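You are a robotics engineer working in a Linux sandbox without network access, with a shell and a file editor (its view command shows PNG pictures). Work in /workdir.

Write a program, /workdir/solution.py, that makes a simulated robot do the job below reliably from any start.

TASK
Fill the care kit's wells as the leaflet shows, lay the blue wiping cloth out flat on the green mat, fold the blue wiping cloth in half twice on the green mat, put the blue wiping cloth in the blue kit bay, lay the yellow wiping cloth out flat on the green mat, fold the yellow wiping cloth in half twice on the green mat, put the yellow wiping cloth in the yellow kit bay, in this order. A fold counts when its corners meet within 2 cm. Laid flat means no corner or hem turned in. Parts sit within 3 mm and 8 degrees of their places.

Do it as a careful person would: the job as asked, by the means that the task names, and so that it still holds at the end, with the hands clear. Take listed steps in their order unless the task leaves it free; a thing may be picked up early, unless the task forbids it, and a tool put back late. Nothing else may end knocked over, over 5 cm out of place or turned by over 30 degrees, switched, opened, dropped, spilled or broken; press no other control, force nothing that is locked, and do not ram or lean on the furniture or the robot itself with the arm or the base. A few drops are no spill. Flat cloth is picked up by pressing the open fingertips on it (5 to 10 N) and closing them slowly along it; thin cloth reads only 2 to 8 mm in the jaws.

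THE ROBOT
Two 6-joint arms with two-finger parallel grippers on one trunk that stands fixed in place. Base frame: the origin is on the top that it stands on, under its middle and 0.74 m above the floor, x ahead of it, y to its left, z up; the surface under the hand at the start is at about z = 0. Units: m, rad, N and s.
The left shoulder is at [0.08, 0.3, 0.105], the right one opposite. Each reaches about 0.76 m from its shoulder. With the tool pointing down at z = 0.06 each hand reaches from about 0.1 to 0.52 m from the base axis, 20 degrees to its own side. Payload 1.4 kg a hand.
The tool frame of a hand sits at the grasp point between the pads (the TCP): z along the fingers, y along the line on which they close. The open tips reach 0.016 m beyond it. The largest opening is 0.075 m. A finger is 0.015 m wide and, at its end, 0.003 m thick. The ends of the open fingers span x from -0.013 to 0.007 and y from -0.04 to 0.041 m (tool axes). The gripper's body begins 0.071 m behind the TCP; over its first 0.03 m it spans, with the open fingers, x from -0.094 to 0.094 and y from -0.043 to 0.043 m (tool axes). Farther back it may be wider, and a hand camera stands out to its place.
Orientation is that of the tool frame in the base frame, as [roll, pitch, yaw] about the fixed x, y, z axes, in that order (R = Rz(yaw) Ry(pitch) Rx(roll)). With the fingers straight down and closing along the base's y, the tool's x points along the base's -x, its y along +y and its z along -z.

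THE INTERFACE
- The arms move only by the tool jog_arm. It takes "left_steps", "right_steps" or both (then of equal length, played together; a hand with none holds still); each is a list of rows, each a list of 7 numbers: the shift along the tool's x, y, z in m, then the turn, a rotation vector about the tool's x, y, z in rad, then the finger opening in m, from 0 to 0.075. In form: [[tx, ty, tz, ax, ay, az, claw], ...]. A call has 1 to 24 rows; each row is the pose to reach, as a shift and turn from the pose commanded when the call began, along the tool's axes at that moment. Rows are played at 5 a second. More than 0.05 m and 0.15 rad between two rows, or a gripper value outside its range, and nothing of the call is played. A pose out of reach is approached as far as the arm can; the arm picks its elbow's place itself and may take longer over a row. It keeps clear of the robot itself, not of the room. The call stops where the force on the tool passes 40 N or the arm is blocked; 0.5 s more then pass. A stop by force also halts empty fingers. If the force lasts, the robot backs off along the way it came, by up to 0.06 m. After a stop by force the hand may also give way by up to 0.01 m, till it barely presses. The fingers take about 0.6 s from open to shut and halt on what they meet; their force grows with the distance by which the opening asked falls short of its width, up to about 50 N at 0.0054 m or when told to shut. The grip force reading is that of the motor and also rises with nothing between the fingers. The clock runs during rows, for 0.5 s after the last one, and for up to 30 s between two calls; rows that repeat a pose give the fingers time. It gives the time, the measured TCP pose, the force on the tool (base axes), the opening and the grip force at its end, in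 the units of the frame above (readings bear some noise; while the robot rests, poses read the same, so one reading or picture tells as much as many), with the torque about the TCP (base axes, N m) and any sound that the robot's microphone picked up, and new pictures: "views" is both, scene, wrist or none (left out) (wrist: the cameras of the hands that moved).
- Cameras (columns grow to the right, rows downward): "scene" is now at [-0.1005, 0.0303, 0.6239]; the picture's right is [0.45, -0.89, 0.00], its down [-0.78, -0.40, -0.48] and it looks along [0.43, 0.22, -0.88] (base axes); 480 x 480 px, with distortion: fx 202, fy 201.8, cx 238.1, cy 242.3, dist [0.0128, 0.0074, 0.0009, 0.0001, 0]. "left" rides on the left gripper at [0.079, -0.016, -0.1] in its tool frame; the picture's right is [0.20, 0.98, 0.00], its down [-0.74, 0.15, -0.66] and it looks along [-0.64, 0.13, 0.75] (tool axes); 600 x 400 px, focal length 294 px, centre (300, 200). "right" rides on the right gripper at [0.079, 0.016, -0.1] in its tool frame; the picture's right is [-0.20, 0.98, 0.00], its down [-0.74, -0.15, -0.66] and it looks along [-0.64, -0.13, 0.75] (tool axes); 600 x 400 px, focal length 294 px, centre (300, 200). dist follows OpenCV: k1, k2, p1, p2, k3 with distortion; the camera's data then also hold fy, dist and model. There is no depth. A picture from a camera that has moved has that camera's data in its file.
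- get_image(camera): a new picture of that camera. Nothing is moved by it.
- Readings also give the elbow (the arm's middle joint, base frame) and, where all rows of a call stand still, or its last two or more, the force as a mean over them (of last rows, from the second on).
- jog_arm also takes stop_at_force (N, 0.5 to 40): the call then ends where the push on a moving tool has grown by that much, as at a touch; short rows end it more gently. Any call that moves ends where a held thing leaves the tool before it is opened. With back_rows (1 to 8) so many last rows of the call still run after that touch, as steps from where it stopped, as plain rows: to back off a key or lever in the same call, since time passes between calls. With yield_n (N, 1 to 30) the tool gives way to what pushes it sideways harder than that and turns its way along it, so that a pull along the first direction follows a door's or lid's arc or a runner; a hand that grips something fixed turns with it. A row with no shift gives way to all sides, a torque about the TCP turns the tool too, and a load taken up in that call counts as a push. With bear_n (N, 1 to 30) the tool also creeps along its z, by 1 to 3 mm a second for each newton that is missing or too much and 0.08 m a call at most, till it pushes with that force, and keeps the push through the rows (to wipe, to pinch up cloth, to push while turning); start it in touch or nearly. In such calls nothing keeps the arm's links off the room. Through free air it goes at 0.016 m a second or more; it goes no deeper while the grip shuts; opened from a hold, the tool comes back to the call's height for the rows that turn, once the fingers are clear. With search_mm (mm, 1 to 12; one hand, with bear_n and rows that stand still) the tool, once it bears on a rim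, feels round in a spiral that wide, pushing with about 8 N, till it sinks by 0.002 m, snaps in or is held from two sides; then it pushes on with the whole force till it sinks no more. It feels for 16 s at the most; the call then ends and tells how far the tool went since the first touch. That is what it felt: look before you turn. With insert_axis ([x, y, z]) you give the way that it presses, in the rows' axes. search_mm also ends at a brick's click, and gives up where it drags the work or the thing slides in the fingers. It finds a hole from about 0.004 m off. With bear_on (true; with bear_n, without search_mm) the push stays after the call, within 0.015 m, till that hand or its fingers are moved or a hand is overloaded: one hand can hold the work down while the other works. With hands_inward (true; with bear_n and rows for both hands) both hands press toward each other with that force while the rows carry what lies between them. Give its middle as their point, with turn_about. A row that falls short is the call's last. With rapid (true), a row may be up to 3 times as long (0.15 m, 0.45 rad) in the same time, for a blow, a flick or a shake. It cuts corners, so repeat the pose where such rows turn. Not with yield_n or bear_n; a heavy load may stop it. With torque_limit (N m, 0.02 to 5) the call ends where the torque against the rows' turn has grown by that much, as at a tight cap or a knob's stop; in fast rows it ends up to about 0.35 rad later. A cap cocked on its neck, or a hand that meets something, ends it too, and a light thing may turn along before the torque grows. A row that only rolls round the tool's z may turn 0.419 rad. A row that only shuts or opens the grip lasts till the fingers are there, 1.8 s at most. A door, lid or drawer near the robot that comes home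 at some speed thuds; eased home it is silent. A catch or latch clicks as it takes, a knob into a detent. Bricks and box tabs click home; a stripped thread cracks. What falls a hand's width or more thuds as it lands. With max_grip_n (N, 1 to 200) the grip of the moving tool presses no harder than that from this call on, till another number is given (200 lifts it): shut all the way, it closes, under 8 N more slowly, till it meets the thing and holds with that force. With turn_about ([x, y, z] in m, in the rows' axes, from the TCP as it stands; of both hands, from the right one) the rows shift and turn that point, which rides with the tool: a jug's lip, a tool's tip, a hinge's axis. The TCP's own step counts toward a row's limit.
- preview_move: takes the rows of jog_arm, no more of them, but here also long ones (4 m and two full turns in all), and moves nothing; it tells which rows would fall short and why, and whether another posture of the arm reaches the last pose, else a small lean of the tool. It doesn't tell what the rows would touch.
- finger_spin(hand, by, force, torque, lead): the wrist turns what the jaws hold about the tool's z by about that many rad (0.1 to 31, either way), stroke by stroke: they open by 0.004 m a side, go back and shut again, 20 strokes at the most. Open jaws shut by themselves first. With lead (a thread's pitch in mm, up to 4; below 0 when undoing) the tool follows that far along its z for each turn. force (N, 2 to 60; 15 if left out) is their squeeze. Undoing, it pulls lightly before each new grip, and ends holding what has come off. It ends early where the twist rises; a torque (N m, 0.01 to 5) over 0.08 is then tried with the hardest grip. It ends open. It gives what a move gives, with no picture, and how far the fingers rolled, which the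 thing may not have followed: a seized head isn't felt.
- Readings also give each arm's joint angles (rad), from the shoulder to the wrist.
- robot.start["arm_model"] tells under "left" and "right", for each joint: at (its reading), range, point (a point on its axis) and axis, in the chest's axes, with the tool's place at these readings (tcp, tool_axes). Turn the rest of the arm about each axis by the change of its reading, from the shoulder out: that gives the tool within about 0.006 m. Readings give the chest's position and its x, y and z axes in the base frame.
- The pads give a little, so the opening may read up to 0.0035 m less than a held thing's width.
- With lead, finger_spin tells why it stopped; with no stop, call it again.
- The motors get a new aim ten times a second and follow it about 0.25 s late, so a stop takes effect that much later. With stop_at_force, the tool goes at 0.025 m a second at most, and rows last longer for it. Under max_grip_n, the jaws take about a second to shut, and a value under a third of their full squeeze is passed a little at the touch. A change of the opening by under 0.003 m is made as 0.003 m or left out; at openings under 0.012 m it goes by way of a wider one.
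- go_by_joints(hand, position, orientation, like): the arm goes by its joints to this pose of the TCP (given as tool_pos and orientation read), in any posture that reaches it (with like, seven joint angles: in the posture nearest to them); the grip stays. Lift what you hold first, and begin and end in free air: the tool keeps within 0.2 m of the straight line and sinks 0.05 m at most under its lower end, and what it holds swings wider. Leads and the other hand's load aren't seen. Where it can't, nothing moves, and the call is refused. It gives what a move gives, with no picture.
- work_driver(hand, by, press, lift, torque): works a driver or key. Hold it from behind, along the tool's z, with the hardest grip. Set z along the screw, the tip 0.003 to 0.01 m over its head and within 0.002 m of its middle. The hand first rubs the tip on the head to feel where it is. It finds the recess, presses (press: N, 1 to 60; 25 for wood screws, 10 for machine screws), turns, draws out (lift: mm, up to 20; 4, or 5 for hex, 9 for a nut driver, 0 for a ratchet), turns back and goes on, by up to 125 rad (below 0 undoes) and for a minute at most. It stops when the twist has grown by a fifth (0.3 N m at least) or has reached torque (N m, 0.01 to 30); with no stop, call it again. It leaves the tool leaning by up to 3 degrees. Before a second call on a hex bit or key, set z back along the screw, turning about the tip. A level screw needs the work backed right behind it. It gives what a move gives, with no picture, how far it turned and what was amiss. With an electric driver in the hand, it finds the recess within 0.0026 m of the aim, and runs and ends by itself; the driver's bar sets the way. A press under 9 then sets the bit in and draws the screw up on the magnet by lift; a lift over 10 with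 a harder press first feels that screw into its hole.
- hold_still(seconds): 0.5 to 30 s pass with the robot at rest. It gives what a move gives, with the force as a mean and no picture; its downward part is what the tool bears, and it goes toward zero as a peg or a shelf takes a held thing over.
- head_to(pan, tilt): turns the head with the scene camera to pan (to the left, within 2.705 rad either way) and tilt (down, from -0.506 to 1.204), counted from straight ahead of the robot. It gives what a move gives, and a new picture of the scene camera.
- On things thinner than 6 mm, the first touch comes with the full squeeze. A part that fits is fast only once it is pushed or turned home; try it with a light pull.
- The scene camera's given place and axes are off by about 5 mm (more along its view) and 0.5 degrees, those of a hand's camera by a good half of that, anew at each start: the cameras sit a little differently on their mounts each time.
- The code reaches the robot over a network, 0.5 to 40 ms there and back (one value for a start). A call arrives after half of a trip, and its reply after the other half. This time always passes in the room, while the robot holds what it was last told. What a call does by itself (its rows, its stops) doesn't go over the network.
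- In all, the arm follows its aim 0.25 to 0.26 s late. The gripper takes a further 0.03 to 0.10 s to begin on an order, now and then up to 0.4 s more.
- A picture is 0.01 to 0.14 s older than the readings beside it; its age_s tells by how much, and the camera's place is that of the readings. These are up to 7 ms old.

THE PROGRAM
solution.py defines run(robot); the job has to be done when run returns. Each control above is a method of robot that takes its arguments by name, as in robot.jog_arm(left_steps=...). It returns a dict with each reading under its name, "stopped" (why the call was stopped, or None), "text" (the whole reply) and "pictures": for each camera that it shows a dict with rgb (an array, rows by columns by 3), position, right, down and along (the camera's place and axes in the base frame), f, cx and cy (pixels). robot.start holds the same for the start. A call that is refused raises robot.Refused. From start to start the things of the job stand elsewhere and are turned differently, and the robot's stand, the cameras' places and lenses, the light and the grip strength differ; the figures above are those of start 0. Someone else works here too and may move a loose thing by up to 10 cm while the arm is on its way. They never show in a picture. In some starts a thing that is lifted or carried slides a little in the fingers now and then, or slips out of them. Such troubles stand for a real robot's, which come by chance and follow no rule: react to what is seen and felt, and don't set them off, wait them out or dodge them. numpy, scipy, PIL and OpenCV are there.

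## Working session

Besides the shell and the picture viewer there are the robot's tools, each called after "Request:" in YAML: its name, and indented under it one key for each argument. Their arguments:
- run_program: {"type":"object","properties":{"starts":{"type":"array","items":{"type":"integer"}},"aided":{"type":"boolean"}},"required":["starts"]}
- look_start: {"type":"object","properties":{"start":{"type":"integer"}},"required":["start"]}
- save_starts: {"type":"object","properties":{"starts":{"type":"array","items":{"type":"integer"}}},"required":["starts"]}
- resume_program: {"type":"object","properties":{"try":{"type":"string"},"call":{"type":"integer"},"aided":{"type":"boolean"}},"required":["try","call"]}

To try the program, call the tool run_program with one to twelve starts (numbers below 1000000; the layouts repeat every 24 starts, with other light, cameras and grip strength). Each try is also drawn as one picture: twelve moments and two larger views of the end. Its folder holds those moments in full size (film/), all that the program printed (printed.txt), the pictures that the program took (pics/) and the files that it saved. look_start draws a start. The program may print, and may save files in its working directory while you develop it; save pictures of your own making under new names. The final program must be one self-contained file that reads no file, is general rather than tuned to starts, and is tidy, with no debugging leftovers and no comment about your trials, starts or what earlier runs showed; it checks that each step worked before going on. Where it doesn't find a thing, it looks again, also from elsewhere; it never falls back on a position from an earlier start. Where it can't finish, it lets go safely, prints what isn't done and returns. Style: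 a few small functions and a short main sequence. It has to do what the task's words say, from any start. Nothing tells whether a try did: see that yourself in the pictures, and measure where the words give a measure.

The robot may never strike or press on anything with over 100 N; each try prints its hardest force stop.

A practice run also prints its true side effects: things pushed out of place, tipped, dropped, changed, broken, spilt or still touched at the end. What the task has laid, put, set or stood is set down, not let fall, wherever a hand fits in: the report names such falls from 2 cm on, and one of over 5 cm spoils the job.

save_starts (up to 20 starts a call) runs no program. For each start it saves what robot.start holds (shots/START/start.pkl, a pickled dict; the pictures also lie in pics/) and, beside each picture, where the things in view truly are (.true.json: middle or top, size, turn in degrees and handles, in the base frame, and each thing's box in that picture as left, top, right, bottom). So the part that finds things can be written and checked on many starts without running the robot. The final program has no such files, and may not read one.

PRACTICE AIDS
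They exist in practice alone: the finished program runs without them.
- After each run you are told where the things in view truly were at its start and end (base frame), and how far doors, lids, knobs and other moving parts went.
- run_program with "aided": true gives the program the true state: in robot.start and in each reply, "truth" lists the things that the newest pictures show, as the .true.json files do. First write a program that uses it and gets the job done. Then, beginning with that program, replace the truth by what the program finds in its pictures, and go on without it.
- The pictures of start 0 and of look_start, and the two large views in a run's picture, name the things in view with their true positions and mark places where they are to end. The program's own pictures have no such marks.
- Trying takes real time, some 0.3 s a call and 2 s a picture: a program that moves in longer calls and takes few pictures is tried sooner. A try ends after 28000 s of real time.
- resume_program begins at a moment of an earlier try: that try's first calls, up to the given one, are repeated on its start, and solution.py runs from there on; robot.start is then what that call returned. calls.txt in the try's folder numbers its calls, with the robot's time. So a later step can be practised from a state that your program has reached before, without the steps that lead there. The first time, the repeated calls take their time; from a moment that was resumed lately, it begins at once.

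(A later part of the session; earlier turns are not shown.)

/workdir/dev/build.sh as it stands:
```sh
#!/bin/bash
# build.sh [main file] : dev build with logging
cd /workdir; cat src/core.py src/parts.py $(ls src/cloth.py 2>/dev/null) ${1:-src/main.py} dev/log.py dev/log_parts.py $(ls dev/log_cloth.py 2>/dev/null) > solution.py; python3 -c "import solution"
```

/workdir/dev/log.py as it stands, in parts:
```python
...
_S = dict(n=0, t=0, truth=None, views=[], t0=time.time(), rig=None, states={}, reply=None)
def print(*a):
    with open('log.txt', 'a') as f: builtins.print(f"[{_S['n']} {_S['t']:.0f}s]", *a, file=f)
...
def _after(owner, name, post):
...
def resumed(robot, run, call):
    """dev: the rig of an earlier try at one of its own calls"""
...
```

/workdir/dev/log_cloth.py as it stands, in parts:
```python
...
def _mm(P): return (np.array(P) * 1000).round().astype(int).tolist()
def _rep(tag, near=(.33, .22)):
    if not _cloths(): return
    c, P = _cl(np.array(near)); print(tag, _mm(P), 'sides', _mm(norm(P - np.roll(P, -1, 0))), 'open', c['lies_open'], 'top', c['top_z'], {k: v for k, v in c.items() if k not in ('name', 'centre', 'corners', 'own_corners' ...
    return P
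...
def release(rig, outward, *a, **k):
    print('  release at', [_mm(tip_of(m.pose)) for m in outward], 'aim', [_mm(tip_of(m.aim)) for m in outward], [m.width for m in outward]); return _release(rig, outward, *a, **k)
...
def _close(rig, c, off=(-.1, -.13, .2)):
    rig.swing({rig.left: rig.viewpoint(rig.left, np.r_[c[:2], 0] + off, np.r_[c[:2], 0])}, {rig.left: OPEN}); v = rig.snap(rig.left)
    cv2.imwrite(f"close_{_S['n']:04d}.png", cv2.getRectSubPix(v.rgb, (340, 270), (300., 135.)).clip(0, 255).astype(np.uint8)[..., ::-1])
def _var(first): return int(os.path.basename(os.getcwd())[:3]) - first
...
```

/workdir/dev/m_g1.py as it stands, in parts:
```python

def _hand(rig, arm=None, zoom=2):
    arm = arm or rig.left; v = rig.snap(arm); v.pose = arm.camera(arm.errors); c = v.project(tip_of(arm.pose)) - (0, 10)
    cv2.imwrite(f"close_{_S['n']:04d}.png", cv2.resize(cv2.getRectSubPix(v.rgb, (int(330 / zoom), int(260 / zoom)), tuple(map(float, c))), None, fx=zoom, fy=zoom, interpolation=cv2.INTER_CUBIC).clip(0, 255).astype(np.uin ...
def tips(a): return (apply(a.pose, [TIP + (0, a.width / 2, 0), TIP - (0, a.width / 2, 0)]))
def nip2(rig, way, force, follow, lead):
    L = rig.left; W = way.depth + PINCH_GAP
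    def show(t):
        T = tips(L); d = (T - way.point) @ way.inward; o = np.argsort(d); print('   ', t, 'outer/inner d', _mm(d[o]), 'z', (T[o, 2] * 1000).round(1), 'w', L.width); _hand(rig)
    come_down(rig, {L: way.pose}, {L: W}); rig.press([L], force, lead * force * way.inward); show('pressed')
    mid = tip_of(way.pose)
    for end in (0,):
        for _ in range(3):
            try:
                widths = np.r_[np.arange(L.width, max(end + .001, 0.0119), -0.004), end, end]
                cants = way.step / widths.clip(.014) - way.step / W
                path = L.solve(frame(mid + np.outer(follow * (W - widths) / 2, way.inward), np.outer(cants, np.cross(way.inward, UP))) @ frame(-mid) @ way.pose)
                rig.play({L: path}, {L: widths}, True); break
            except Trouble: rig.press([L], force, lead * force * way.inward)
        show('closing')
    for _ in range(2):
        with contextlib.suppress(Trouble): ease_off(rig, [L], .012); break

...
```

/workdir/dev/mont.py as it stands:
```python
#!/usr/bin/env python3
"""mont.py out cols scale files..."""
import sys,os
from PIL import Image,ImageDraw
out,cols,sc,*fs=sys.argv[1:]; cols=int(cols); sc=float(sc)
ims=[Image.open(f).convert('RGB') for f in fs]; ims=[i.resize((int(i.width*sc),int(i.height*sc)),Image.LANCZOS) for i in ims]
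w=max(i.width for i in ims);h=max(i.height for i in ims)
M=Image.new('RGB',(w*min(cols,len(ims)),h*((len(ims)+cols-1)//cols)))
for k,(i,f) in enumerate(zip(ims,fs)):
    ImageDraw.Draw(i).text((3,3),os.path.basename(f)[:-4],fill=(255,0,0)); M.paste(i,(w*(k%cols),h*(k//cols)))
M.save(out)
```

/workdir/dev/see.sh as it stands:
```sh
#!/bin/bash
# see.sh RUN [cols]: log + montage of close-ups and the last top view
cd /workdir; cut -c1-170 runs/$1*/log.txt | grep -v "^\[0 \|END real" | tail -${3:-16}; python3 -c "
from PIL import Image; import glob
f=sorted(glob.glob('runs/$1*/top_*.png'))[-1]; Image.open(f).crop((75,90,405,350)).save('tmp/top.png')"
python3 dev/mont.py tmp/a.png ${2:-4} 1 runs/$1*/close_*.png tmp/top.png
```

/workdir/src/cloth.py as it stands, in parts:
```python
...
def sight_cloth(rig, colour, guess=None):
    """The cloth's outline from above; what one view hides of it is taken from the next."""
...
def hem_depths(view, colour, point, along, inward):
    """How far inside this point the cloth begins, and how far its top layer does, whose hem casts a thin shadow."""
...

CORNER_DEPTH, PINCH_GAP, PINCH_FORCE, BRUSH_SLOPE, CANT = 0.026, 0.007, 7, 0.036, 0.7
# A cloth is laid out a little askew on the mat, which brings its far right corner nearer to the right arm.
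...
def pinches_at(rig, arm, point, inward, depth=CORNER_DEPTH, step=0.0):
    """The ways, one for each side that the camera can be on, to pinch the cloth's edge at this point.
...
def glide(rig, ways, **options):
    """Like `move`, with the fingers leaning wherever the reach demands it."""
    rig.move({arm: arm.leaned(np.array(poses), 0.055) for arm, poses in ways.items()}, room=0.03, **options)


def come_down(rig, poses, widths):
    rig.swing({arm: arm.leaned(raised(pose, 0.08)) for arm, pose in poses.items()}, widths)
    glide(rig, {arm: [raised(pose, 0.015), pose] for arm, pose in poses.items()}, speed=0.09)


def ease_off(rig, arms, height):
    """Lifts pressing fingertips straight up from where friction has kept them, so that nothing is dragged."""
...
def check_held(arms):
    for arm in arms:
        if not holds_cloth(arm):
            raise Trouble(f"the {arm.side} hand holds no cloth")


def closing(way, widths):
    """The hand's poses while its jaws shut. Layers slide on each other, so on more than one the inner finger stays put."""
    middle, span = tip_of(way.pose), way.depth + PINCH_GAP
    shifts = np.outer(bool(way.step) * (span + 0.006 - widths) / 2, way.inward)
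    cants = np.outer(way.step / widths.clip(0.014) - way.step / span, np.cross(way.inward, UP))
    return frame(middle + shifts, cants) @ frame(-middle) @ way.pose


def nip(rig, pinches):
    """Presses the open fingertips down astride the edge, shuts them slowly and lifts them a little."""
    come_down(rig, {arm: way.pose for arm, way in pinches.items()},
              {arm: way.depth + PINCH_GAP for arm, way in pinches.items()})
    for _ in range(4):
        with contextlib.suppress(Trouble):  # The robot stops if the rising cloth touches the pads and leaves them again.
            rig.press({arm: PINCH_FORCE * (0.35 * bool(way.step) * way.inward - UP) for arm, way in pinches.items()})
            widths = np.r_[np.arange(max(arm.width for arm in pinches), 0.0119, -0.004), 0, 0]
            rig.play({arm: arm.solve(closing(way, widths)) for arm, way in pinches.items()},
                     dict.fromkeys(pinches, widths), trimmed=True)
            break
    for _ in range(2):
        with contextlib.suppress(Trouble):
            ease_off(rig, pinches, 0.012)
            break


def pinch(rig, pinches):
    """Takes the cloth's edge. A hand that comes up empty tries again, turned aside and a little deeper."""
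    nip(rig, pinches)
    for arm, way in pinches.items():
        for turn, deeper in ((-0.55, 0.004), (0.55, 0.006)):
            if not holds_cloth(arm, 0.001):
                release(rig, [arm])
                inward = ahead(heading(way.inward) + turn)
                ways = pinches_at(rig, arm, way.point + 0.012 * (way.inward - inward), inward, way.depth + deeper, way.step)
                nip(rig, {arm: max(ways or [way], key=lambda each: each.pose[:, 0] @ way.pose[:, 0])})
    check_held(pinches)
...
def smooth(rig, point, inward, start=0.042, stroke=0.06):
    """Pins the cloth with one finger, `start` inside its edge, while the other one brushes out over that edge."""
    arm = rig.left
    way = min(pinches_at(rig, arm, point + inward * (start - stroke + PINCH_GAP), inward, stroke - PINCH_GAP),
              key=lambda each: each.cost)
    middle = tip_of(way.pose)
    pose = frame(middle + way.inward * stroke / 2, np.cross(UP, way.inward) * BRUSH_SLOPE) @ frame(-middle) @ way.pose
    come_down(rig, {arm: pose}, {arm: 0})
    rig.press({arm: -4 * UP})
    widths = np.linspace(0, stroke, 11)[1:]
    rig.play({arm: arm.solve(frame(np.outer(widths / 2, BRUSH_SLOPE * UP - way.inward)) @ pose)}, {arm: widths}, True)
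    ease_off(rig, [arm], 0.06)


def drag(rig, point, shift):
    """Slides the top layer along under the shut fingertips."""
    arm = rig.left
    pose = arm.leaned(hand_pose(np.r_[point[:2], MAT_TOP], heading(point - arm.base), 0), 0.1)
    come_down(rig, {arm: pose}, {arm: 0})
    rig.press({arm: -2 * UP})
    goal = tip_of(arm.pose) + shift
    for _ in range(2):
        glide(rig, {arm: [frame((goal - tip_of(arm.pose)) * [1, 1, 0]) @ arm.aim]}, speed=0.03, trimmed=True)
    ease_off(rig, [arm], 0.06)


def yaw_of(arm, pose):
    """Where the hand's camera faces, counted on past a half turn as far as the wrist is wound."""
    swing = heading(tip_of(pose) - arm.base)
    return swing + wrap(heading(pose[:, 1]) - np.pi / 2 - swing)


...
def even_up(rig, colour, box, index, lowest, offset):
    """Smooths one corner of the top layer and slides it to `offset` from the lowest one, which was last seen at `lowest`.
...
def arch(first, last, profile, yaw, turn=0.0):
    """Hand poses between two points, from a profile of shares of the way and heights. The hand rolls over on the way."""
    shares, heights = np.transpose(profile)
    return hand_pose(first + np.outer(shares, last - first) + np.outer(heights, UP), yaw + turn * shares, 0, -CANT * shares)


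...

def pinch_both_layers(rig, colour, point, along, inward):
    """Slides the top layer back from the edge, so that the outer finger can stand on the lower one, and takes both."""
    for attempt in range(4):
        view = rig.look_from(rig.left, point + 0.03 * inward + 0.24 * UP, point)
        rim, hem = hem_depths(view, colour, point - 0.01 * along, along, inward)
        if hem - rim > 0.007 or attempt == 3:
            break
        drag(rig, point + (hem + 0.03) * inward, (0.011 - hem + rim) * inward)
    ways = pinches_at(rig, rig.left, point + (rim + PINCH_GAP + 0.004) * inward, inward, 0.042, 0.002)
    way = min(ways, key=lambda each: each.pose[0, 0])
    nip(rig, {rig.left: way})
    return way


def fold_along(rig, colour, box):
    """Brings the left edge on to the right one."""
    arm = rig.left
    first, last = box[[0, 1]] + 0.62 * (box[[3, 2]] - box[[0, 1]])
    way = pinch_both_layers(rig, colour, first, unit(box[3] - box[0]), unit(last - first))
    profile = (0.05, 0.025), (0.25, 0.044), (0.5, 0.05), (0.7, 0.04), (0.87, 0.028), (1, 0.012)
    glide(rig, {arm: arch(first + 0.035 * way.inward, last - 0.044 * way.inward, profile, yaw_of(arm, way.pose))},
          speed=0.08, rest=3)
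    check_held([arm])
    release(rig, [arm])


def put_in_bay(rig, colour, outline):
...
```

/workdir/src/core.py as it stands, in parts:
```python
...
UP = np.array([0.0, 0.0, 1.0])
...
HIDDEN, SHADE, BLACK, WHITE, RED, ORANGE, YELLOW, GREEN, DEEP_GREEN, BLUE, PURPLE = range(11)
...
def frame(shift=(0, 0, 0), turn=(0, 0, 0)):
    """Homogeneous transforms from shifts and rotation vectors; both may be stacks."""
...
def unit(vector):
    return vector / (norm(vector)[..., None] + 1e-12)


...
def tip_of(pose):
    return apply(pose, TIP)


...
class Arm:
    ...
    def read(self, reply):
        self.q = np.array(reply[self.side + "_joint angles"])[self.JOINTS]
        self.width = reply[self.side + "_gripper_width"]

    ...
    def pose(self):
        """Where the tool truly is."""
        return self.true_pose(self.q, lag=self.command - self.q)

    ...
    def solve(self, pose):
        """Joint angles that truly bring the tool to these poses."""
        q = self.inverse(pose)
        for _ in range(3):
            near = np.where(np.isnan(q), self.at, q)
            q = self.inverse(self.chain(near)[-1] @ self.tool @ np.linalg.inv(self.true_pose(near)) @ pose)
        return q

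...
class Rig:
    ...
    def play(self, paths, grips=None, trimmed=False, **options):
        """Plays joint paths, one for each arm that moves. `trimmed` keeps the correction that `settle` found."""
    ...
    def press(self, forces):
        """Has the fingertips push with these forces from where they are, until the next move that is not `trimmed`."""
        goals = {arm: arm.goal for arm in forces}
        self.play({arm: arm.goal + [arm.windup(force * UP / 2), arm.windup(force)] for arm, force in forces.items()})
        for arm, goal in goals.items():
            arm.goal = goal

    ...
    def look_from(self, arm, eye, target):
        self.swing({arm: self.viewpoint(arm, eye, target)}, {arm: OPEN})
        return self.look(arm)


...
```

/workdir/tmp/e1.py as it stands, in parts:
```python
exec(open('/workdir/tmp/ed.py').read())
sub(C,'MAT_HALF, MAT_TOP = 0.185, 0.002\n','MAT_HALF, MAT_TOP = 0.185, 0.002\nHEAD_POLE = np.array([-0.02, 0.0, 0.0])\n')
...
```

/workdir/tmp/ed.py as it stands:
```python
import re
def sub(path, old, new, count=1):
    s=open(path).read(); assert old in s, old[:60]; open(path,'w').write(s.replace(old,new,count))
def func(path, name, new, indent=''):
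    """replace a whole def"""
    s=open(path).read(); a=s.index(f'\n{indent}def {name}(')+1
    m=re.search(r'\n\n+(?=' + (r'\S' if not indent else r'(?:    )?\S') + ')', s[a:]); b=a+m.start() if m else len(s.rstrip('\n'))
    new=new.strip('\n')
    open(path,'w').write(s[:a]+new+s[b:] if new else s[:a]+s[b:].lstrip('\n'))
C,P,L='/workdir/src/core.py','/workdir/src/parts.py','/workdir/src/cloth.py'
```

View /workdir/tmp/a.png

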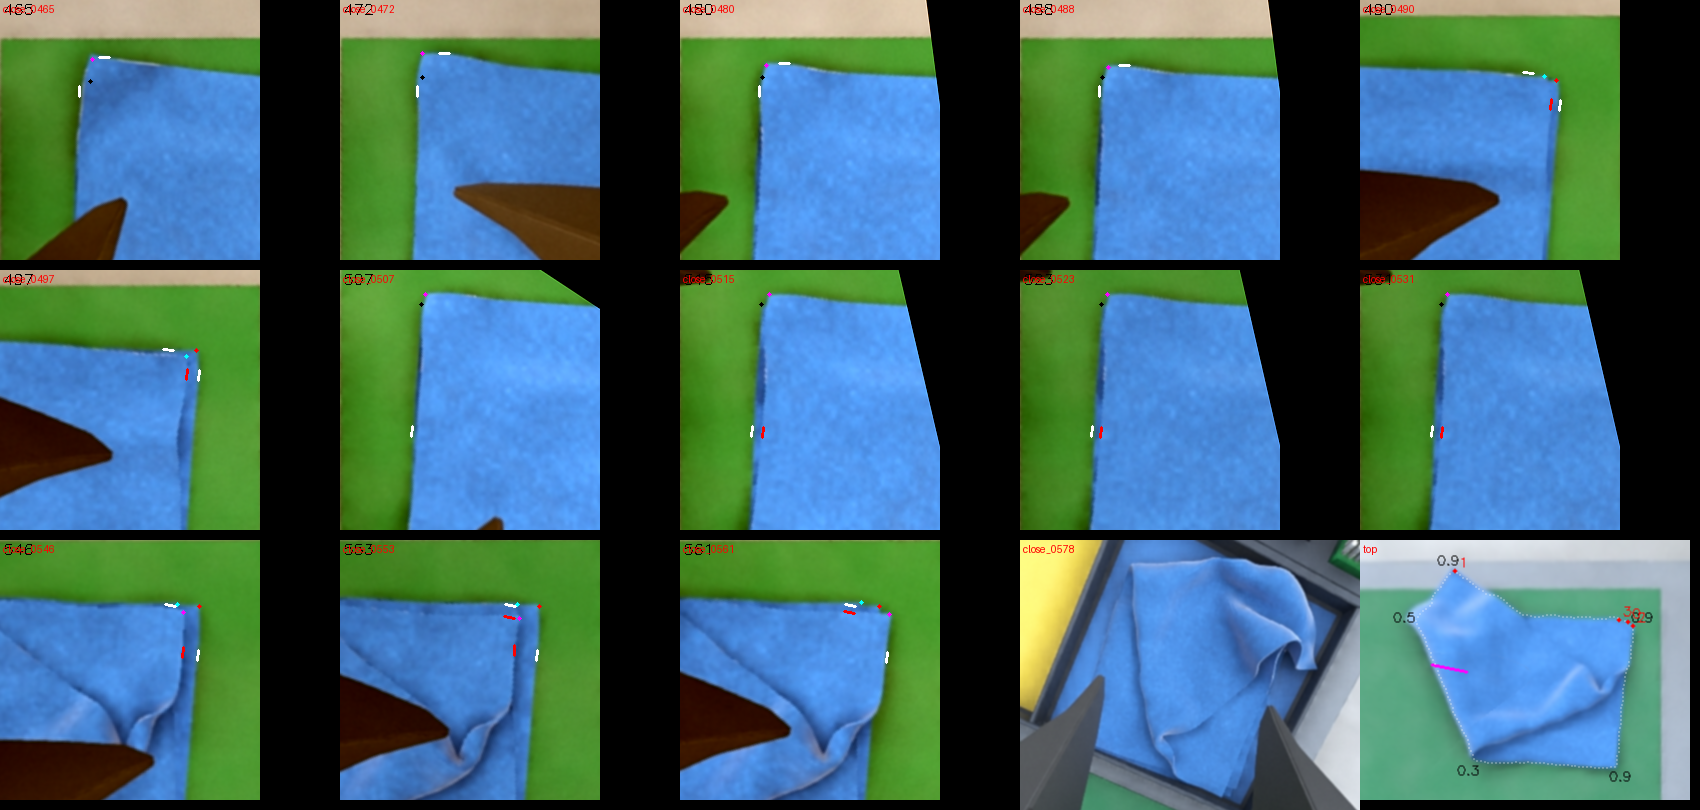

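```bash
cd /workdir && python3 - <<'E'
exec(open('/workdir/tmp/ed.py').read())
sub(L,'    goal = tip_of(arm.pose) + shift\n','    goal = tip_of(arm.pose) + shift + SPRING_BACK * unit(shift)\n')
sub(L,'CORNER_DEPTH, PINCH_GAP, PINCH_FORCE, BRUSH_SLOPE, CANT = 0.026, 0.007, 7, 0.036, 0.7','CORNER_DEPTH, PINCH_GAP, PINCH_FORCE, BRUSH_SLOPE, CANT, SPRING_BACK = 0.026, 0.007, 7, 0.036, 0.7, 0.005')
E
python3 - <<'E'
s=open('/workdir/dev/m_g1.py').read()
open('/workdir/dev/log_cloth.py','a').write(s[s.index('def _hand'):s.index('def nip2')].replace('def tips','def _tips'))
E
cat > dev/m_g3.py <<'E'


def nip3(rig, way, force, ff):
    L = rig.left; W = way.depth + PINCH_GAP; out = []
    def show(t):
        T = _tips(L); d = (T - way.point) @ way.inward; o = np.argsort(d); out.append(f'{t}{_mm(d[o])}{(T[o, 2] * 1000).round(1)}')
    come_down(rig, {L: way.pose}, {L: W}); rig.press({L: force * (ff * way.inward - UP)}); show(''); _hand(rig)
    lead = .003; widths = np.r_[np.arange(W - .004, 0.0119, -0.004), 0, 0]
    for stage in np.array_split(widths, len(widths) // 3):
        poses = closing(way, stage)
        for _ in range(3):
            try: rig.play({L: L.solve(frame((lead - .003) * way.inward) @ poses)}, {L: stage.clip(max=L.width)}, True); break
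            except Trouble: show('!'); rig.press({L: force * (ff * way.inward - UP)})
        lead += (tip_of(poses[-1]) - tip_of(L.pose)) @ way.inward - .003; show('')
    print('  NIP', *out, 'lead', _mm(lead), 'w', L.width); _hand(rig)
    for _ in range(2):
        with contextlib.suppress(Trouble): ease_off(rig, [L], .012); break

def run(robot):
    rig = resumed(robot, '056_start9', 505); arm = rig.left; colour = BLUE
    box = np.c_[np.array([[356, 409], [339, 107], [486, 97], [505, 394]]) / 1000, [.004] * 4]
    for (a, b, share), (expose, on, depth, step, force, ff) in zip(((0, 3, .62), (1, 2, .62), (2, 3, .5)), TESTS[_var(57)]):
        point = box[a] + share * (box[b] - box[a]); along = unit(box[b] - box[a]); inward = np.cross(UP, along); inward *= np.sign(inward @ (box.mean(0) - point))
        print('SITE', a, b, expose, on, depth, step, force, ff)
        for attempt in range(3):
            view = rig.look_from(rig.left, point + 0.03 * inward + 0.24 * UP, point)
            rim, hem = hem_depths(view, colour, point - 0.01 * along, along, inward)
            if hem - rim > expose - .003 or attempt == 2: break
            if os.path.exists(f"close_{_S['n']:04d}.png"): os.remove(f"close_{_S['n']:04d}.png")
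            drag(rig, point + (hem + 0.025) * inward, (expose - hem + rim) * inward)
        way = min(pinches_at(rig, arm, point + (rim + PINCH_GAP + on) * inward, inward, depth, step), key=lambda each: each.pose[0, 0])
        nip3(rig, way, force, ff); start = arm.aim
        glide(rig, {arm: [frame(.03 * UP + .015 * inward) @ start]}, speed=.08); _hand(rig, zoom=1); _rep(f'  lifted {arm.width}', (.4, .25))
        glide(rig, {arm: [frame(-.02 * inward) @ start]}, speed=.08); release(rig, [arm])
    sight_cloth(rig, colour, np.array([.42, .25, 0]))
TESTS = [[(.012, .005, .050, .002, 7, .3)] * 3]
E
dev/build.sh dev/m_g3.py && N=057 FROM=N,N,Q,Q python3 dev/dry.py 040_start9 | tail -5
```

```text
[599 123s]   NIP [18, 75][-21.6 -13.4] [38, 78][-20.  -13.6] [21, 49][-19.9 -14.8] [33, 50][-18.1 -14.3] [49, 51][-15.8 -15. ] lead -25 w 0.003
[603 125s]   lifted 0.003 [[471, 516, 5], [446, 497, 35], [471, 469, 22], [467, 504, 5]] sides [43, 40, 39, 13] open 0.25 top 0.044 
[604 126s]   release at [[454, 252, 14]] aim [[454, 252, 14]] [0.003]
[611 132s] END real 3 cpu 3 pics 20
```

Request:
resume_program:
  try: "056_start9"
  call: 505
  aided: true

```text
start 9: the program ran to its end; ended at 891 s after 94 calls; force stops 0; side effects: none; picture: runs/057_start9/film.png
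truly, at the start (base frame, m): cleaner bottle middle [0.241, 0.387, 0.057], turned 71.0 degrees; defoamer bottle middle [0.204, 0.201, 0.045], turned 67.0 degrees; test strip tube middle [0.341, 0.293, 0.039], turned 94.0 degrees; grease pot middle [0.396, 0.358, 0.024], turned 66.0 degrees; drain stopper middle [0.383, 0.237, 0.022], turned 88.0 degrees; fuse case middle [0.238, 0.317, 0.025], turned 95.0 degrees; hand brush middle [0.386, 0.116, 0.024], turned 90.0 degrees; wiping cloth middle [0.378, -0.049, 0.019], its own corners [[0.423, -0.158, 0.024], [0.366, -0.081, 0.001], [0.276, 0.072, 0.003], [0.41, -0.138, 0.039]], 25% lying open; green mat top [0.335, 0.25, 0.002], turned 90.0 degrees; blue kit bay top [0.412, 0.555, 0.004], turned 90.0 degrees; wiping cloth middle [0.166, -0.065, 0.016], its own corners [[0.281, -0.098, 0.003], [0.185, -0.076, 0.001], [0.16, 0.085, 0.011], [0.046, -0.073, 0.003]], 30% lying open; yellow kit bay top [0.218, 0.555, 0.004], turned 90.0 degrees; care kit tray middle [0.315, 0.597, 0.012], turned 90.0 degrees
truly, at the end (base frame, m): cleaner bottle middle [0.152, 0.697, 0.059], turned 170.0 degrees; defoamer bottle middle [0.21, 0.696, 0.047], turned 87.0 degrees; hand brush middle [0.487, 0.697, 0.026], turned 90.0 degrees; wiping cloth middle [0.426, 0.245, 0.011], its own corners [[0.484, 0.131, 0.003], [0.491, 0.341, 0.003], [0.505, 0.345, 0.003], [0.488, 0.137, 0.006]], 40% lying open; green mat top [0.335, 0.25, 0.002], turned 90.0 degrees; blue kit bay top [0.412, 0.555, 0.004], turned 90.0 degrees; wiping cloth middle [0.165, -0.067, 0.016], its own corners [[0.281, -0.096, 0.005], [0.184, -0.076, 0.001], [0.16, 0.084, 0.003], [0.044, -0.073, 0.004]], 30% lying open
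```

```bash
cd /workdir && dev/see.sh 057 4 70 | grep -v "   truth\|REPLY"
```

```text
[505 0s] SITE 0 3 0.012 0.005 0.05 0.002 7 0.3
[507 766s]    HEM [0, -1] [3, 3]
[513 776s]   DRAG [446, 372] [-1, -12]
[515 779s]    HEM [0, -1] [3, 7]
[521 788s]   DRAG [445, 368] [-1, -7]
[523 792s]    HEM [0, -1] [2, 7]
[531 803s]   NIP [-7, 50][2.1 5.4] [3, 42][2.8 4. ] [16, 44][2.2 2.9] [32, 47][2.3 3.2] [42, 51][2.2 2.9] lead 22 w 0.0084
[535 806s]   lifted 0.0067 [[486, 99, 5], [490, 335, 21], [491, 347, 35], [483, 104, 6]] sides [237, 18, 245, 6] open 0.43 top 0.06 
[536 807s]   release at [[444, 361, 15]] aim [[445, 359, 14]] [0.0069]
[539 810s] SITE 1 2 0.012 0.005 0.05 0.002 7 0.3
[541 815s]    HEM [0, 1] [0, 6]
[547 824s]   DRAG [432, 131] [0, 6]
[549 828s]    HEM [0, 1] [1, 10]
[557 840s]   NIP [-5, 52][1.7 3. ] [5, 45][2.3 3. ] [18, 44][2.6 3.2] [34, 51][2.9 4. ] [42, 46][2.6 2.9] lead 17 w 0.0042
[561 842s]   lifted 0.0034 [[478, 139, 27], [488, 355, 3], [500, 376, 3], [473, 146, 33]] sides [218, 24, 234, 10] open 0.41 top 0.062 
[562 843s]   release at [[431, 138, 16]] aim [[433, 137, 14]] [0.0034]
[565 847s] SITE 2 3 0.012 0.005 0.05 0.002 7 0.3
[567 850s]    HEM [-1, 0] [3, 3]
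[573 859s]   DRAG [468, 247] [-12, 1]
[575 862s]    HEM [-1, 0] [3, 16]
[583 872s]   NIP [-6, 52][1.5 3.7] [7, 48][1.7 2.7] [18, 47][2.3 3.3] [30, 47][1.8 3. ] [39, 42][2.6 2.8] lead 20 w 0.0034
[587 875s]   lifted 0.0034 [[483, 132, 3], [491, 342, 3], [503, 342, 3], [486, 143, 5]] sides [210, 12, 200, 12] open 0.38 top 0.059 
[588 876s]   release at [[458, 246, 16]] aim [[460, 248, 14]] [0.0034]
[599 891s] SIGHT v 19 area 0.4 stray 20.1 [[344, 103], [473, 136], [501, 359], [361, 398]] [132, 225, 144, 295]
```

View /workdir/tmp/a.png

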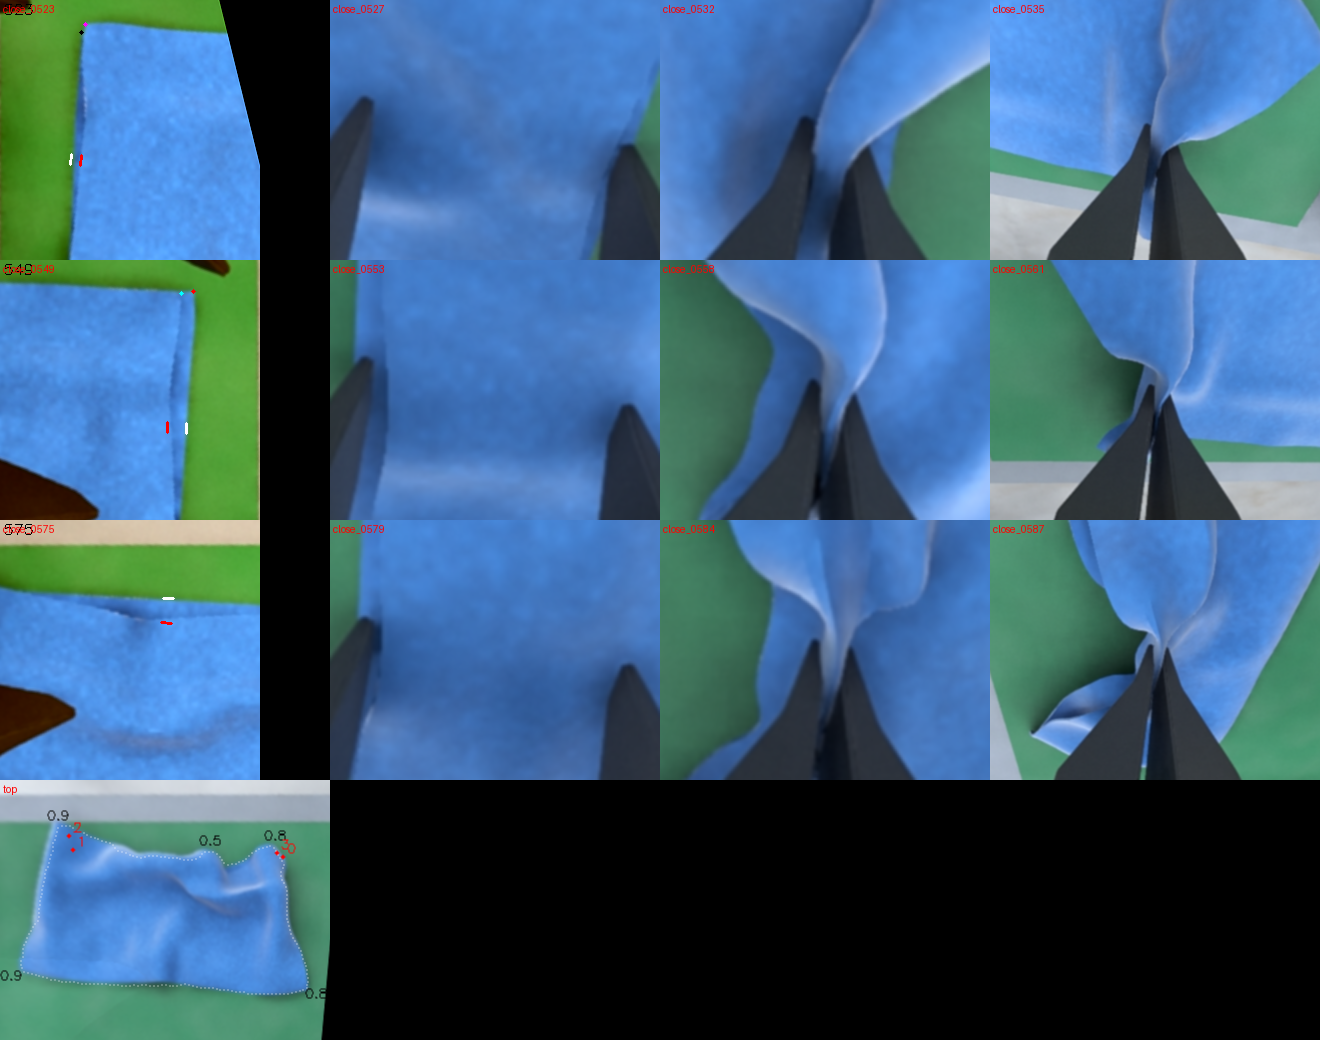

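```bash
cd /workdir && python3 - <<'E'
exec(open('/workdir/tmp/ed.py').read())
func(L,'closing','''
def squeeze(rig, poses, widths, forces):
    """Shuts the pressing jaws through these widths while the hands go through these poses."""
    for _ in range(3):
        try:
            return rig.play({arm: arm.solve(way) for arm, way in poses.items()},
                            {arm: widths.clip(max=arm.width) for arm in poses}, trimmed=True)
        except Trouble:  # The robot stops if the rising cloth touches the pads and leaves them again.
            with contextlib.suppress(Trouble):
                rig.press(forces)


def lift_off(rig, arms):
    for _ in range(2):
        with contextlib.suppress(Trouble):
            return ease_off(rig, arms, 0.012)
''')
func(L,'nip','''
def nip(rig, pinches):
    """Presses the open fingertips down astride the edge, shuts them slowly and lifts them a little."""
    span = max(way.depth for way in pinches.values()) + PINCH_GAP
    widths, forces = np.r_[np.arange(span, 0.0119, -0.004), 0, 0], dict.fromkeys(pinches, -PINCH_FORCE * UP)
    come_down(rig, {arm: way.pose for arm, way in pinches.items()}, dict.fromkeys(pinches, span))
    rig.press(forces)
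    squeeze(rig, {arm: np.tile(way.pose, (len(widths), 1, 1)) for arm, way in pinches.items()}, widths, forces)
    lift_off(rig, pinches)


def nip_layers(rig, point, inward, depth, step):
    """Like `nip`, for layers that would slide on each other: the inner finger pins them while the outer one comes to it."""
    arm, span, lead = rig.left, depth + PINCH_GAP, 0.01
    way = min(pinches_at(rig, arm, point, inward, depth, step), key=lambda each: each.pose[0, 0])
    middle, forces = tip_of(way.pose), {arm: PINCH_FORCE * (0.4 * way.inward - UP)}
    widths = np.r_[np.arange(span - 0.004, 0.0119, -0.004), 0, 0]
    come_down(rig, {arm: way.pose}, {arm: span})
    rig.press(forces)
    for stage in np.array_split(widths, len(widths) // 3):
        tips = middle + np.outer(span - stage, way.inward / 2)
        cants = np.outer(step / stage.clip(0.014) - step / span, np.cross(way.inward, UP))
        squeeze(rig, {arm: frame(tips + lead * way.inward, cants) @ frame(-middle) @ way.pose}, stage, forces)
        lead += (tips[-1] - tip_of(arm.pose)) @ way.inward - 0.002
    lift_off(rig, [arm])
    check_held([arm])
''')
func(L,'pinch_both_layers','''
def nip_both_layers(rig, colour, point, along, inward):
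    """Slides the top layer back from the edge, so that the outer finger can stand on the lower one, and takes both."""
    for attempt in range(4):
        view = rig.look_from(rig.left, point + 0.03 * inward + 0.24 * UP, point)
        rim, hem = hem_depths(view, colour, point - 0.01 * along, along, inward)
        if hem - rim > 0.007 - 0.001 * attempt or attempt == 3:
            break
        drag(rig, point + (hem + 0.025) * inward, (0.01 - hem + rim) * inward)
    nip_layers(rig, point + (rim + PINCH_GAP + 0.005) * inward, inward, 0.043, 0.002)
''')
func(L,'fold_along','''
def fold_along(rig, colour, box):
    """Brings the left edge on to the right one."""
    arm = rig.left
    first, last = box[[0, 1]] + 0.62 * (box[[3, 2]] - box[[0, 1]])
    inward = unit(last - first)
    nip_both_layers(rig, colour, first, unit(box[3] - box[0]), inward)
    profile = (0.05, 0.025), (0.25, 0.044), (0.5, 0.05), (0.7, 0.04), (0.87, 0.028), (1, 0.012)
    glide(rig, {arm: arch(first + 0.045 * inward, last - 0.046 * inward, profile, yaw_of(arm, arm.aim))}, speed=0.08, rest=3)
    check_held([arm])
    release(rig, [arm])
''')
sub(L,'''    rig.press({arm: -2 * UP})
''','''    rig.press({arm: -4 * UP})
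''')
sub(L,'''    for _ in range(2):
        glide(rig, {arm: [frame((goal''','''    for _ in range(3):
        glide(rig, {arm: [frame((goal''')
E
cat >> dev/log_cloth.py <<'E'
_after(None, 'squeeze', lambda o, rig, poses, *a: _S.setdefault('sq', []).append(_tips(rig.left)))
def _nl(o, rig, point, inward, depth, step):
    T = np.array(_S['sq'][-4:]); d = (T - point) @ inward + PINCH_GAP; k = np.argsort(d[0]); print('  NIPL', _mm(d[:, k]), (T[:, k, 2] * 1000).round(1).tolist(), 'w', rig.left.width); _S['sq'] = []
_after(None, 'nip_layers', _nl)
E
cat > dev/m_g2.py <<'E'


def run(robot):
    rig = resumed(robot, '056_start9', 505); arm = rig.left; colour = BLUE
    box = np.c_[np.array([[356, 409], [339, 107], [486, 97], [505, 394]]) / 1000, [.004] * 4]
    f = ease_off
    def g(rig, arms, h):
        if h > .05: print('   before lift', _mm(tip_of(arm.pose))); _hand(rig)
        f(rig, arms, h)
    globals()['ease_off'] = g
    print('FOLD2'); fold_along(rig, colour, box); globals()['ease_off'] = f
    _close(rig, np.array([.44, .14, 0]), (-.1, -.05, .18)); _rep('released')
    last = box[1] + .62 * (box[2] - box[1]); inward = unit(box[3] - box[2])
    smooth(rig, last, inward, .068, .075); _close(rig, np.array([.44, .14, 0]), (-.1, -.05, .18)); _rep('smoothed')
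    even_up(rig, colour, box, 2, box[2], (0, -.004, 0))
    o = sight_cloth(rig, colour, np.array([.42, .2, 0]))
E
dev/build.sh dev/m_g2.py && N=058 FROM=Q,Q python3 dev/dry.py 040_start9 | tail -3
```

```text
[564 80s]   SMOOTH [486, 97] (0.05, 0.068) {}
[570 85s] END real 2 cpu 3 pics 13
```

Request:
resume_program:
  try: "056_start9"
  call: 505
  aided: true

```text
start 9: the program ran to its end; ended at 866 s after 68 calls; force stops 0; side effects: none; picture: runs/058_start9/film.png
truly, at the start (base frame, m): cleaner bottle middle [0.241, 0.387, 0.057], turned 71.0 degrees; defoamer bottle middle [0.204, 0.201, 0.045], turned 67.0 degrees; test strip tube middle [0.341, 0.293, 0.039], turned 94.0 degrees; grease pot middle [0.396, 0.358, 0.024], turned 66.0 degrees; drain stopper middle [0.383, 0.237, 0.022], turned 88.0 degrees; fuse case middle [0.238, 0.317, 0.025], turned 95.0 degrees; hand brush middle [0.386, 0.116, 0.024], turned 90.0 degrees; wiping cloth middle [0.378, -0.049, 0.019], its own corners [[0.423, -0.158, 0.024], [0.366, -0.081, 0.001], [0.276, 0.072, 0.003], [0.41, -0.138, 0.039]], 25% lying open; green mat top [0.335, 0.25, 0.002], turned 90.0 degrees; blue kit bay top [0.412, 0.555, 0.004], turned 90.0 degrees; wiping cloth middle [0.166, -0.065, 0.016], its own corners [[0.281, -0.098, 0.003], [0.185, -0.076, 0.001], [0.16, 0.085, 0.011], [0.046, -0.073, 0.003]], 30% lying open; yellow kit bay top [0.218, 0.555, 0.004], turned 90.0 degrees; care kit tray middle [0.315, 0.597, 0.012], turned 90.0 degrees
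truly, at the end (base frame, m): cleaner bottle middle [0.152, 0.697, 0.059], turned 170.0 degrees; defoamer bottle middle [0.21, 0.696, 0.047], turned 87.0 degrees; test strip tube middle [0.262, 0.696, 0.041], turned 124.0 degrees; grease pot middle [0.321, 0.696, 0.026], turned 86.0 degrees; drain stopper middle [0.386, 0.696, 0.024], turned 128.0 degrees; fuse case middle [0.44, 0.696, 0.027], turned 90.0 degrees; hand brush middle [0.487, 0.697, 0.026], turned 90.0 degrees; wiping cloth middle [0.462, 0.189, 0.011], its own corners [[0.487, 0.098, 0.003], [0.529, 0.304, 0.004], [0.556, 0.103, 0.007], [0.55, 0.1, 0.001]], 34% lying open; green mat top [0.335, 0.25, 0.002], turned 90.0 degrees; blue kit bay top [0.412, 0.555, 0.004], turned 90.0 degrees; wiping cloth middle [0.165, -0.067, 0.016], its own corners [[0.281, -0.096, 0.005], [0.184, -0.076, 0.001], [0.16, 0.084, 0.003], [0.044, -0.073, 0.004]], 30% lying open; yellow kit bay top [0.218, 0.555, 0.004], turned 90.0 degrees
```

```bash
cd /workdir && dev/see.sh 058 4 70 | grep -v "REPLY"
```

```text
[505 0s] FOLD2
[507 766s]    truth [[486, 99, 5], [499, 394, 3], [504, 392, 3], [483, 104, 6]] sides [295, 5, 289, 6] open 0.5 top 0.017 
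[507 766s]    HEM [0, -1] [3, 3]
[513 776s]    before lift [447, 356, 3]
[515 777s]   DRAG [447, 372] [-1, -10]
[517 780s]    truth [[486, 99, 5], [499, 394, 3], [503, 391, 5], [483, 104, 6]] sides [295, 5, 288, 6] open 0.51 top 0.017 
[517 780s]    HEM [0, -1] [3, 9]
[524 791s]   NIPL [[20, 52], [33, 49], [49, 51]] [[2.6, 4.0], [2.8, 4.4], [3.0, 3.3]] w 0.0021
[525 796s]   release at [[433, 146, 19]] aim [[433, 147, 16]] [0.0021]
[530 801s] released [[486, 99, 4], [526, 309, 7], [473, 103, 18], [484, 103, 5]] sides [214, 213, 17, 5] open 0.35 top 0.04 
[535 809s]   SMOOTH [430, 101] (0.068, 0.075) {}
[537 810s] smoothed [[486, 99, 4], [525, 310, 6], [468, 102, 10], [484, 103, 6]] sides [215, 216, 17, 5] open 0.35 top 0.039 
[539 813s]    truth [[486, 99, 4], [525, 310, 6], [468, 102, 10], [484, 103, 6]] sides [215, 216, 17, 5] open 0.35 top 0.039 
[539 813s]    HEM [-1, 0] [1, 14]
[539 813s]    HEM [0, 1] [0, 2]
[544 821s]   SMOOTH [473, 99] (0.05, 0.068) {}
[546 823s]    truth [[486, 99, 5], [524, 310, 6], [462, 103, 11], [484, 103, 6]] sides [214, 216, 23, 5] open 0.35 top 0.038 
[546 823s]    HEM [-1, 0] [1, 20]
[546 823s]    HEM [0, 1] [0, 2]
[553 834s]   DRAG [443, 126] [19, -7]
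[555 837s]    truth [[486, 99, 4], [526, 309, 4], [487, 97, 11], [500, 99, 3]] sides [214, 216, 15, 14] open 0.35 top 0.038 
[555 837s]    HEM [-1, 0] [-14, -3]
[555 837s]    HEM [0, 1] [0, 0]
[562 848s]   DRAG [466, 123] [11, -4]
[564 851s]    truth [[486, 99, 4], [527, 307, 5], [502, 94, 12], [503, 97, 3]] sides [212, 215, 10, 17] open 0.34 top 0.039 
[564 851s]    HEM [-1, 0] [-18, 26]
[564 851s]    HEM [0, 1] [0, 0]
[571 862s]   DRAG [437, 125] [44, -7]
[573 866s]    truth [[486, 99, 3], [528, 305, 4], [555, 104, 7], [549, 101, 1]] sides [210, 203, 9, 63] open 0.34 top 0.054 
[573 866s]    HEM [-1, 0] [-30, -30]
[573 866s]    HEM [0, 1] [-9, -9]
[573 866s] Traceback run:1488 > run:1430 > even_up:1343 Trouble('its corners would not meet')Traceback (most recent call last):
  File "<string>", line 3, in <module>
    f=sorted(glob.glob('runs/058*/top_*.png'))[-1]; Image.open(f).crop((75,90,405,350)).save('tmp/top.png')
      ~~~~~~~~~~~~~~~~~~~~~~~~~~~~~~~~~~~~~~~~^^^^
IndexError: list index out of range
```

View /workdir/tmp/a.png

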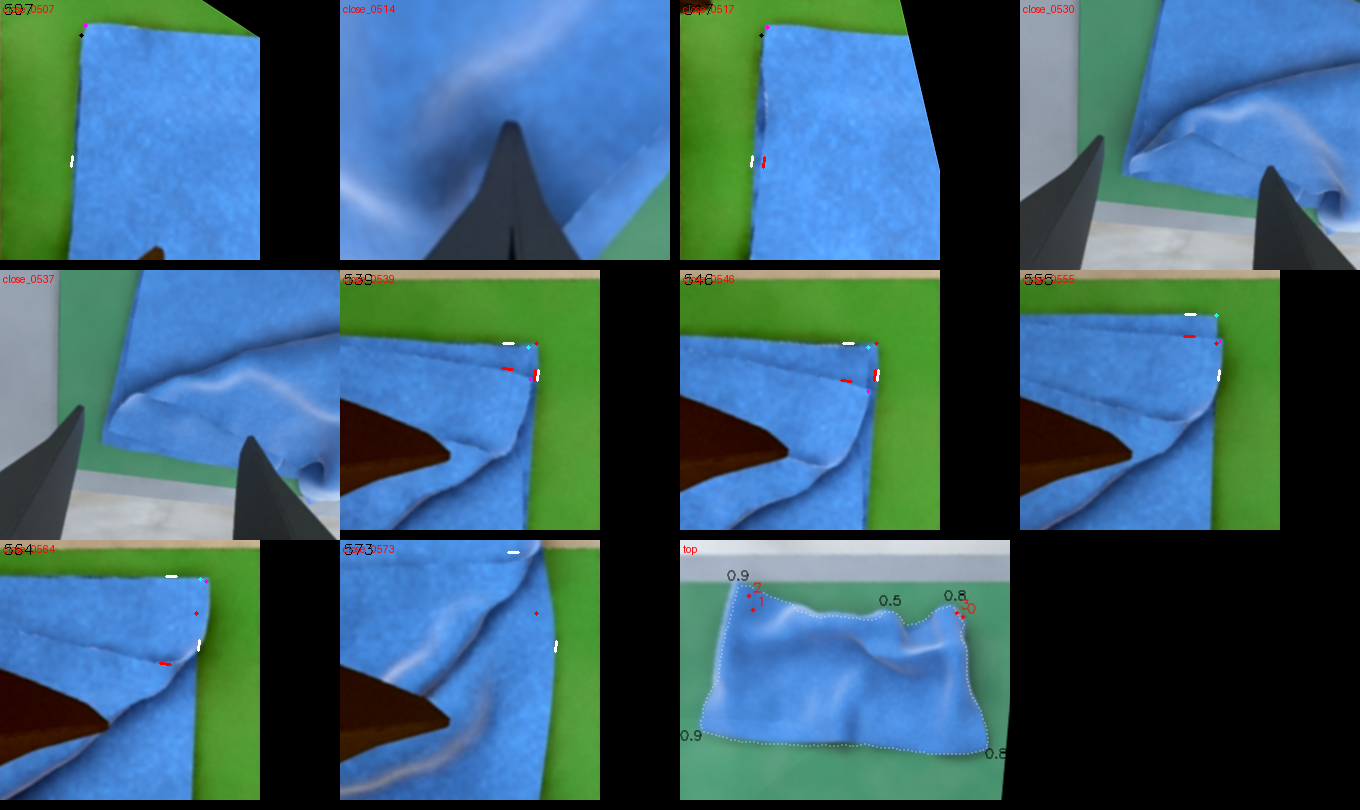

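```bash
cd /workdir && python3 - <<'E'
exec(open('/workdir/tmp/ed.py').read())
sub(L,'depth + PINCH_GAP, 0.01\n','depth + PINCH_GAP, 0.003\n')
sub(L,'(0.4 * way.inward - UP)','(0.3 * way.inward - UP)')
sub(L,'@ way.inward - 0.002\n','@ way.inward\n')
sub(L,'inward, 0.043, 0.002)','inward, 0.05, 0.002)')
sub(L,'first + 0.045 * inward, last - 0.046 * inward','first + 0.05 * inward, last - 0.05 * inward')
s=open('/workdir/dev/m_g2.py').read()
a=s.index('    f = ease_off'); b=s.index("    print('FOLD2')")
s=s[:a]+"    _after(None, 'squeeze', lambda *a: _hand(rig))\n"+s[b:].replace("; globals()['ease_off'] = f","").replace("    even_up(rig, colour, box, 2, box[2], (0, -.004, 0))\n","    smooth(rig, box[2], unit(box[3] - box[2]) * .707 + unit(box[1] - box[2]) * .707, .05, .068)\n")
open('/workdir/dev/m_g2.py','w').write(s)
E
dev/build.sh dev/m_g2.py && N=058 FROM=Q,Q python3 dev/dry.py 040_start9 | tail -3
```

```text
[564 78s]   SMOOTH [486, 97] (0.05, 0.068) {}
[568 81s] END real 2 cpu 2 pics 12
```

Request:
resume_program:
  try: "056_start9"
  call: 505
  aided: true

```text
start 9: the program ran to its end; ended at 837 s after 54 calls; force stops 0; side effects: none; picture: runs/059_start9/film.png
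truly, at the start (base frame, m): cleaner bottle middle [0.241, 0.387, 0.057], turned 71.0 degrees; defoamer bottle middle [0.204, 0.201, 0.045], turned 67.0 degrees; test strip tube middle [0.341, 0.293, 0.039], turned 94.0 degrees; grease pot middle [0.396, 0.358, 0.024], turned 66.0 degrees; drain stopper middle [0.383, 0.237, 0.022], turned 88.0 degrees; fuse case middle [0.238, 0.317, 0.025], turned 95.0 degrees; hand brush middle [0.386, 0.116, 0.024], turned 90.0 degrees; wiping cloth middle [0.378, -0.049, 0.019], its own corners [[0.423, -0.158, 0.024], [0.366, -0.081, 0.001], [0.276, 0.072, 0.003], [0.41, -0.138, 0.039]], 25% lying open; green mat top [0.335, 0.25, 0.002], turned 90.0 degrees; blue kit bay top [0.412, 0.555, 0.004], turned 90.0 degrees; wiping cloth middle [0.166, -0.065, 0.016], its own corners [[0.281, -0.098, 0.003], [0.185, -0.076, 0.001], [0.16, 0.085, 0.011], [0.046, -0.073, 0.003]], 30% lying open; yellow kit bay top [0.218, 0.555, 0.004], turned 90.0 degrees; care kit tray middle [0.315, 0.597, 0.012], turned 90.0 degrees
truly, at the end (base frame, m): cleaner bottle middle [0.152, 0.697, 0.059], turned 170.0 degrees; defoamer bottle middle [0.21, 0.696, 0.047], turned 87.0 degrees; drain stopper middle [0.386, 0.696, 0.024], turned 128.0 degrees; fuse case middle [0.44, 0.696, 0.027], turned 90.0 degrees; hand brush middle [0.487, 0.697, 0.026], turned 90.0 degrees; wiping cloth middle [0.428, 0.205, 0.009], its own corners [[0.487, 0.098, 0.005], [0.525, 0.306, 0.007], [0.471, 0.107, 0.013], [0.485, 0.102, 0.006]], 35% lying open; green mat top [0.335, 0.25, 0.002], turned 90.0 degrees; blue kit bay top [0.412, 0.555, 0.004], turned 90.0 degrees; wiping cloth middle [0.165, -0.067, 0.016], its own corners [[0.281, -0.096, 0.005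], [0.184, -0.076, 0.001], [0.16, 0.084, 0.003], [0.044, -0.073, 0.004]], 30% lying open
```

```bash
cd /workdir && dev/see.sh 059 5 70 | grep -v "REPLY"
```

```text
[505 0s] FOLD2
[507 766s]    truth [[486, 99, 5], [499, 394, 3], [504, 392, 3], [483, 104, 6]] sides [295, 5, 289, 6] open 0.5 top 0.017 
[507 766s]    HEM [0, -1] [3, 3]
[514 777s]   DRAG [447, 372] [-1, -10]
[516 780s]    truth [[486, 99, 5], [499, 394, 3], [504, 391, 5], [483, 104, 6]] sides [295, 6, 288, 6] open 0.51 top 0.017 
[516 780s]    HEM [0, -1] [3, 8]
[523 790s]   DRAG [446, 367] [0, -5]
[525 793s]    truth [[486, 99, 5], [499, 394, 3], [503, 391, 5], [483, 104, 6]] sides [295, 5, 288, 6] open 0.51 top 0.017 
[525 793s]    HEM [0, -1] [3, 10]
[537 806s]   NIPL [[11, 51], [28, 56], [42, 59], [55, 57]] [[3.0, 4.6], [2.7, 4.0], [2.3, 3.9], [3.5, 3.8]] w 0.0021
[538 811s]   release at [[435, 151, 18]] aim [[433, 151, 16]] [0.0021]
[543 816s] released [[486, 99, 4], [526, 306, 7], [475, 109, 18], [484, 103, 6]] sides [211, 204, 16, 5] open 0.35 top 0.041 
[548 824s]   SMOOTH [430, 101] (0.068, 0.075) {}
[550 825s] smoothed [[486, 99, 5], [524, 306, 7], [473, 109, 14], [484, 103, 6]] sides [210, 204, 15, 5] open 0.35 top 0.041 
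[555 833s]   SMOOTH [486, 97] (0.05, 0.068) {}
[559 837s] SIGHT v 10 area 0.35 stray 20.6 [[339, 107], [485, 97], [505, 342], [346, 263]] [146, 245, 178, 156]
[559 837s]   truth [[486, 99, 5], [524, 307, 7], [470, 108, 13], [484, 103, 6]] sides [211, 206, 16, 5] open 0.35 top 0.039 
```

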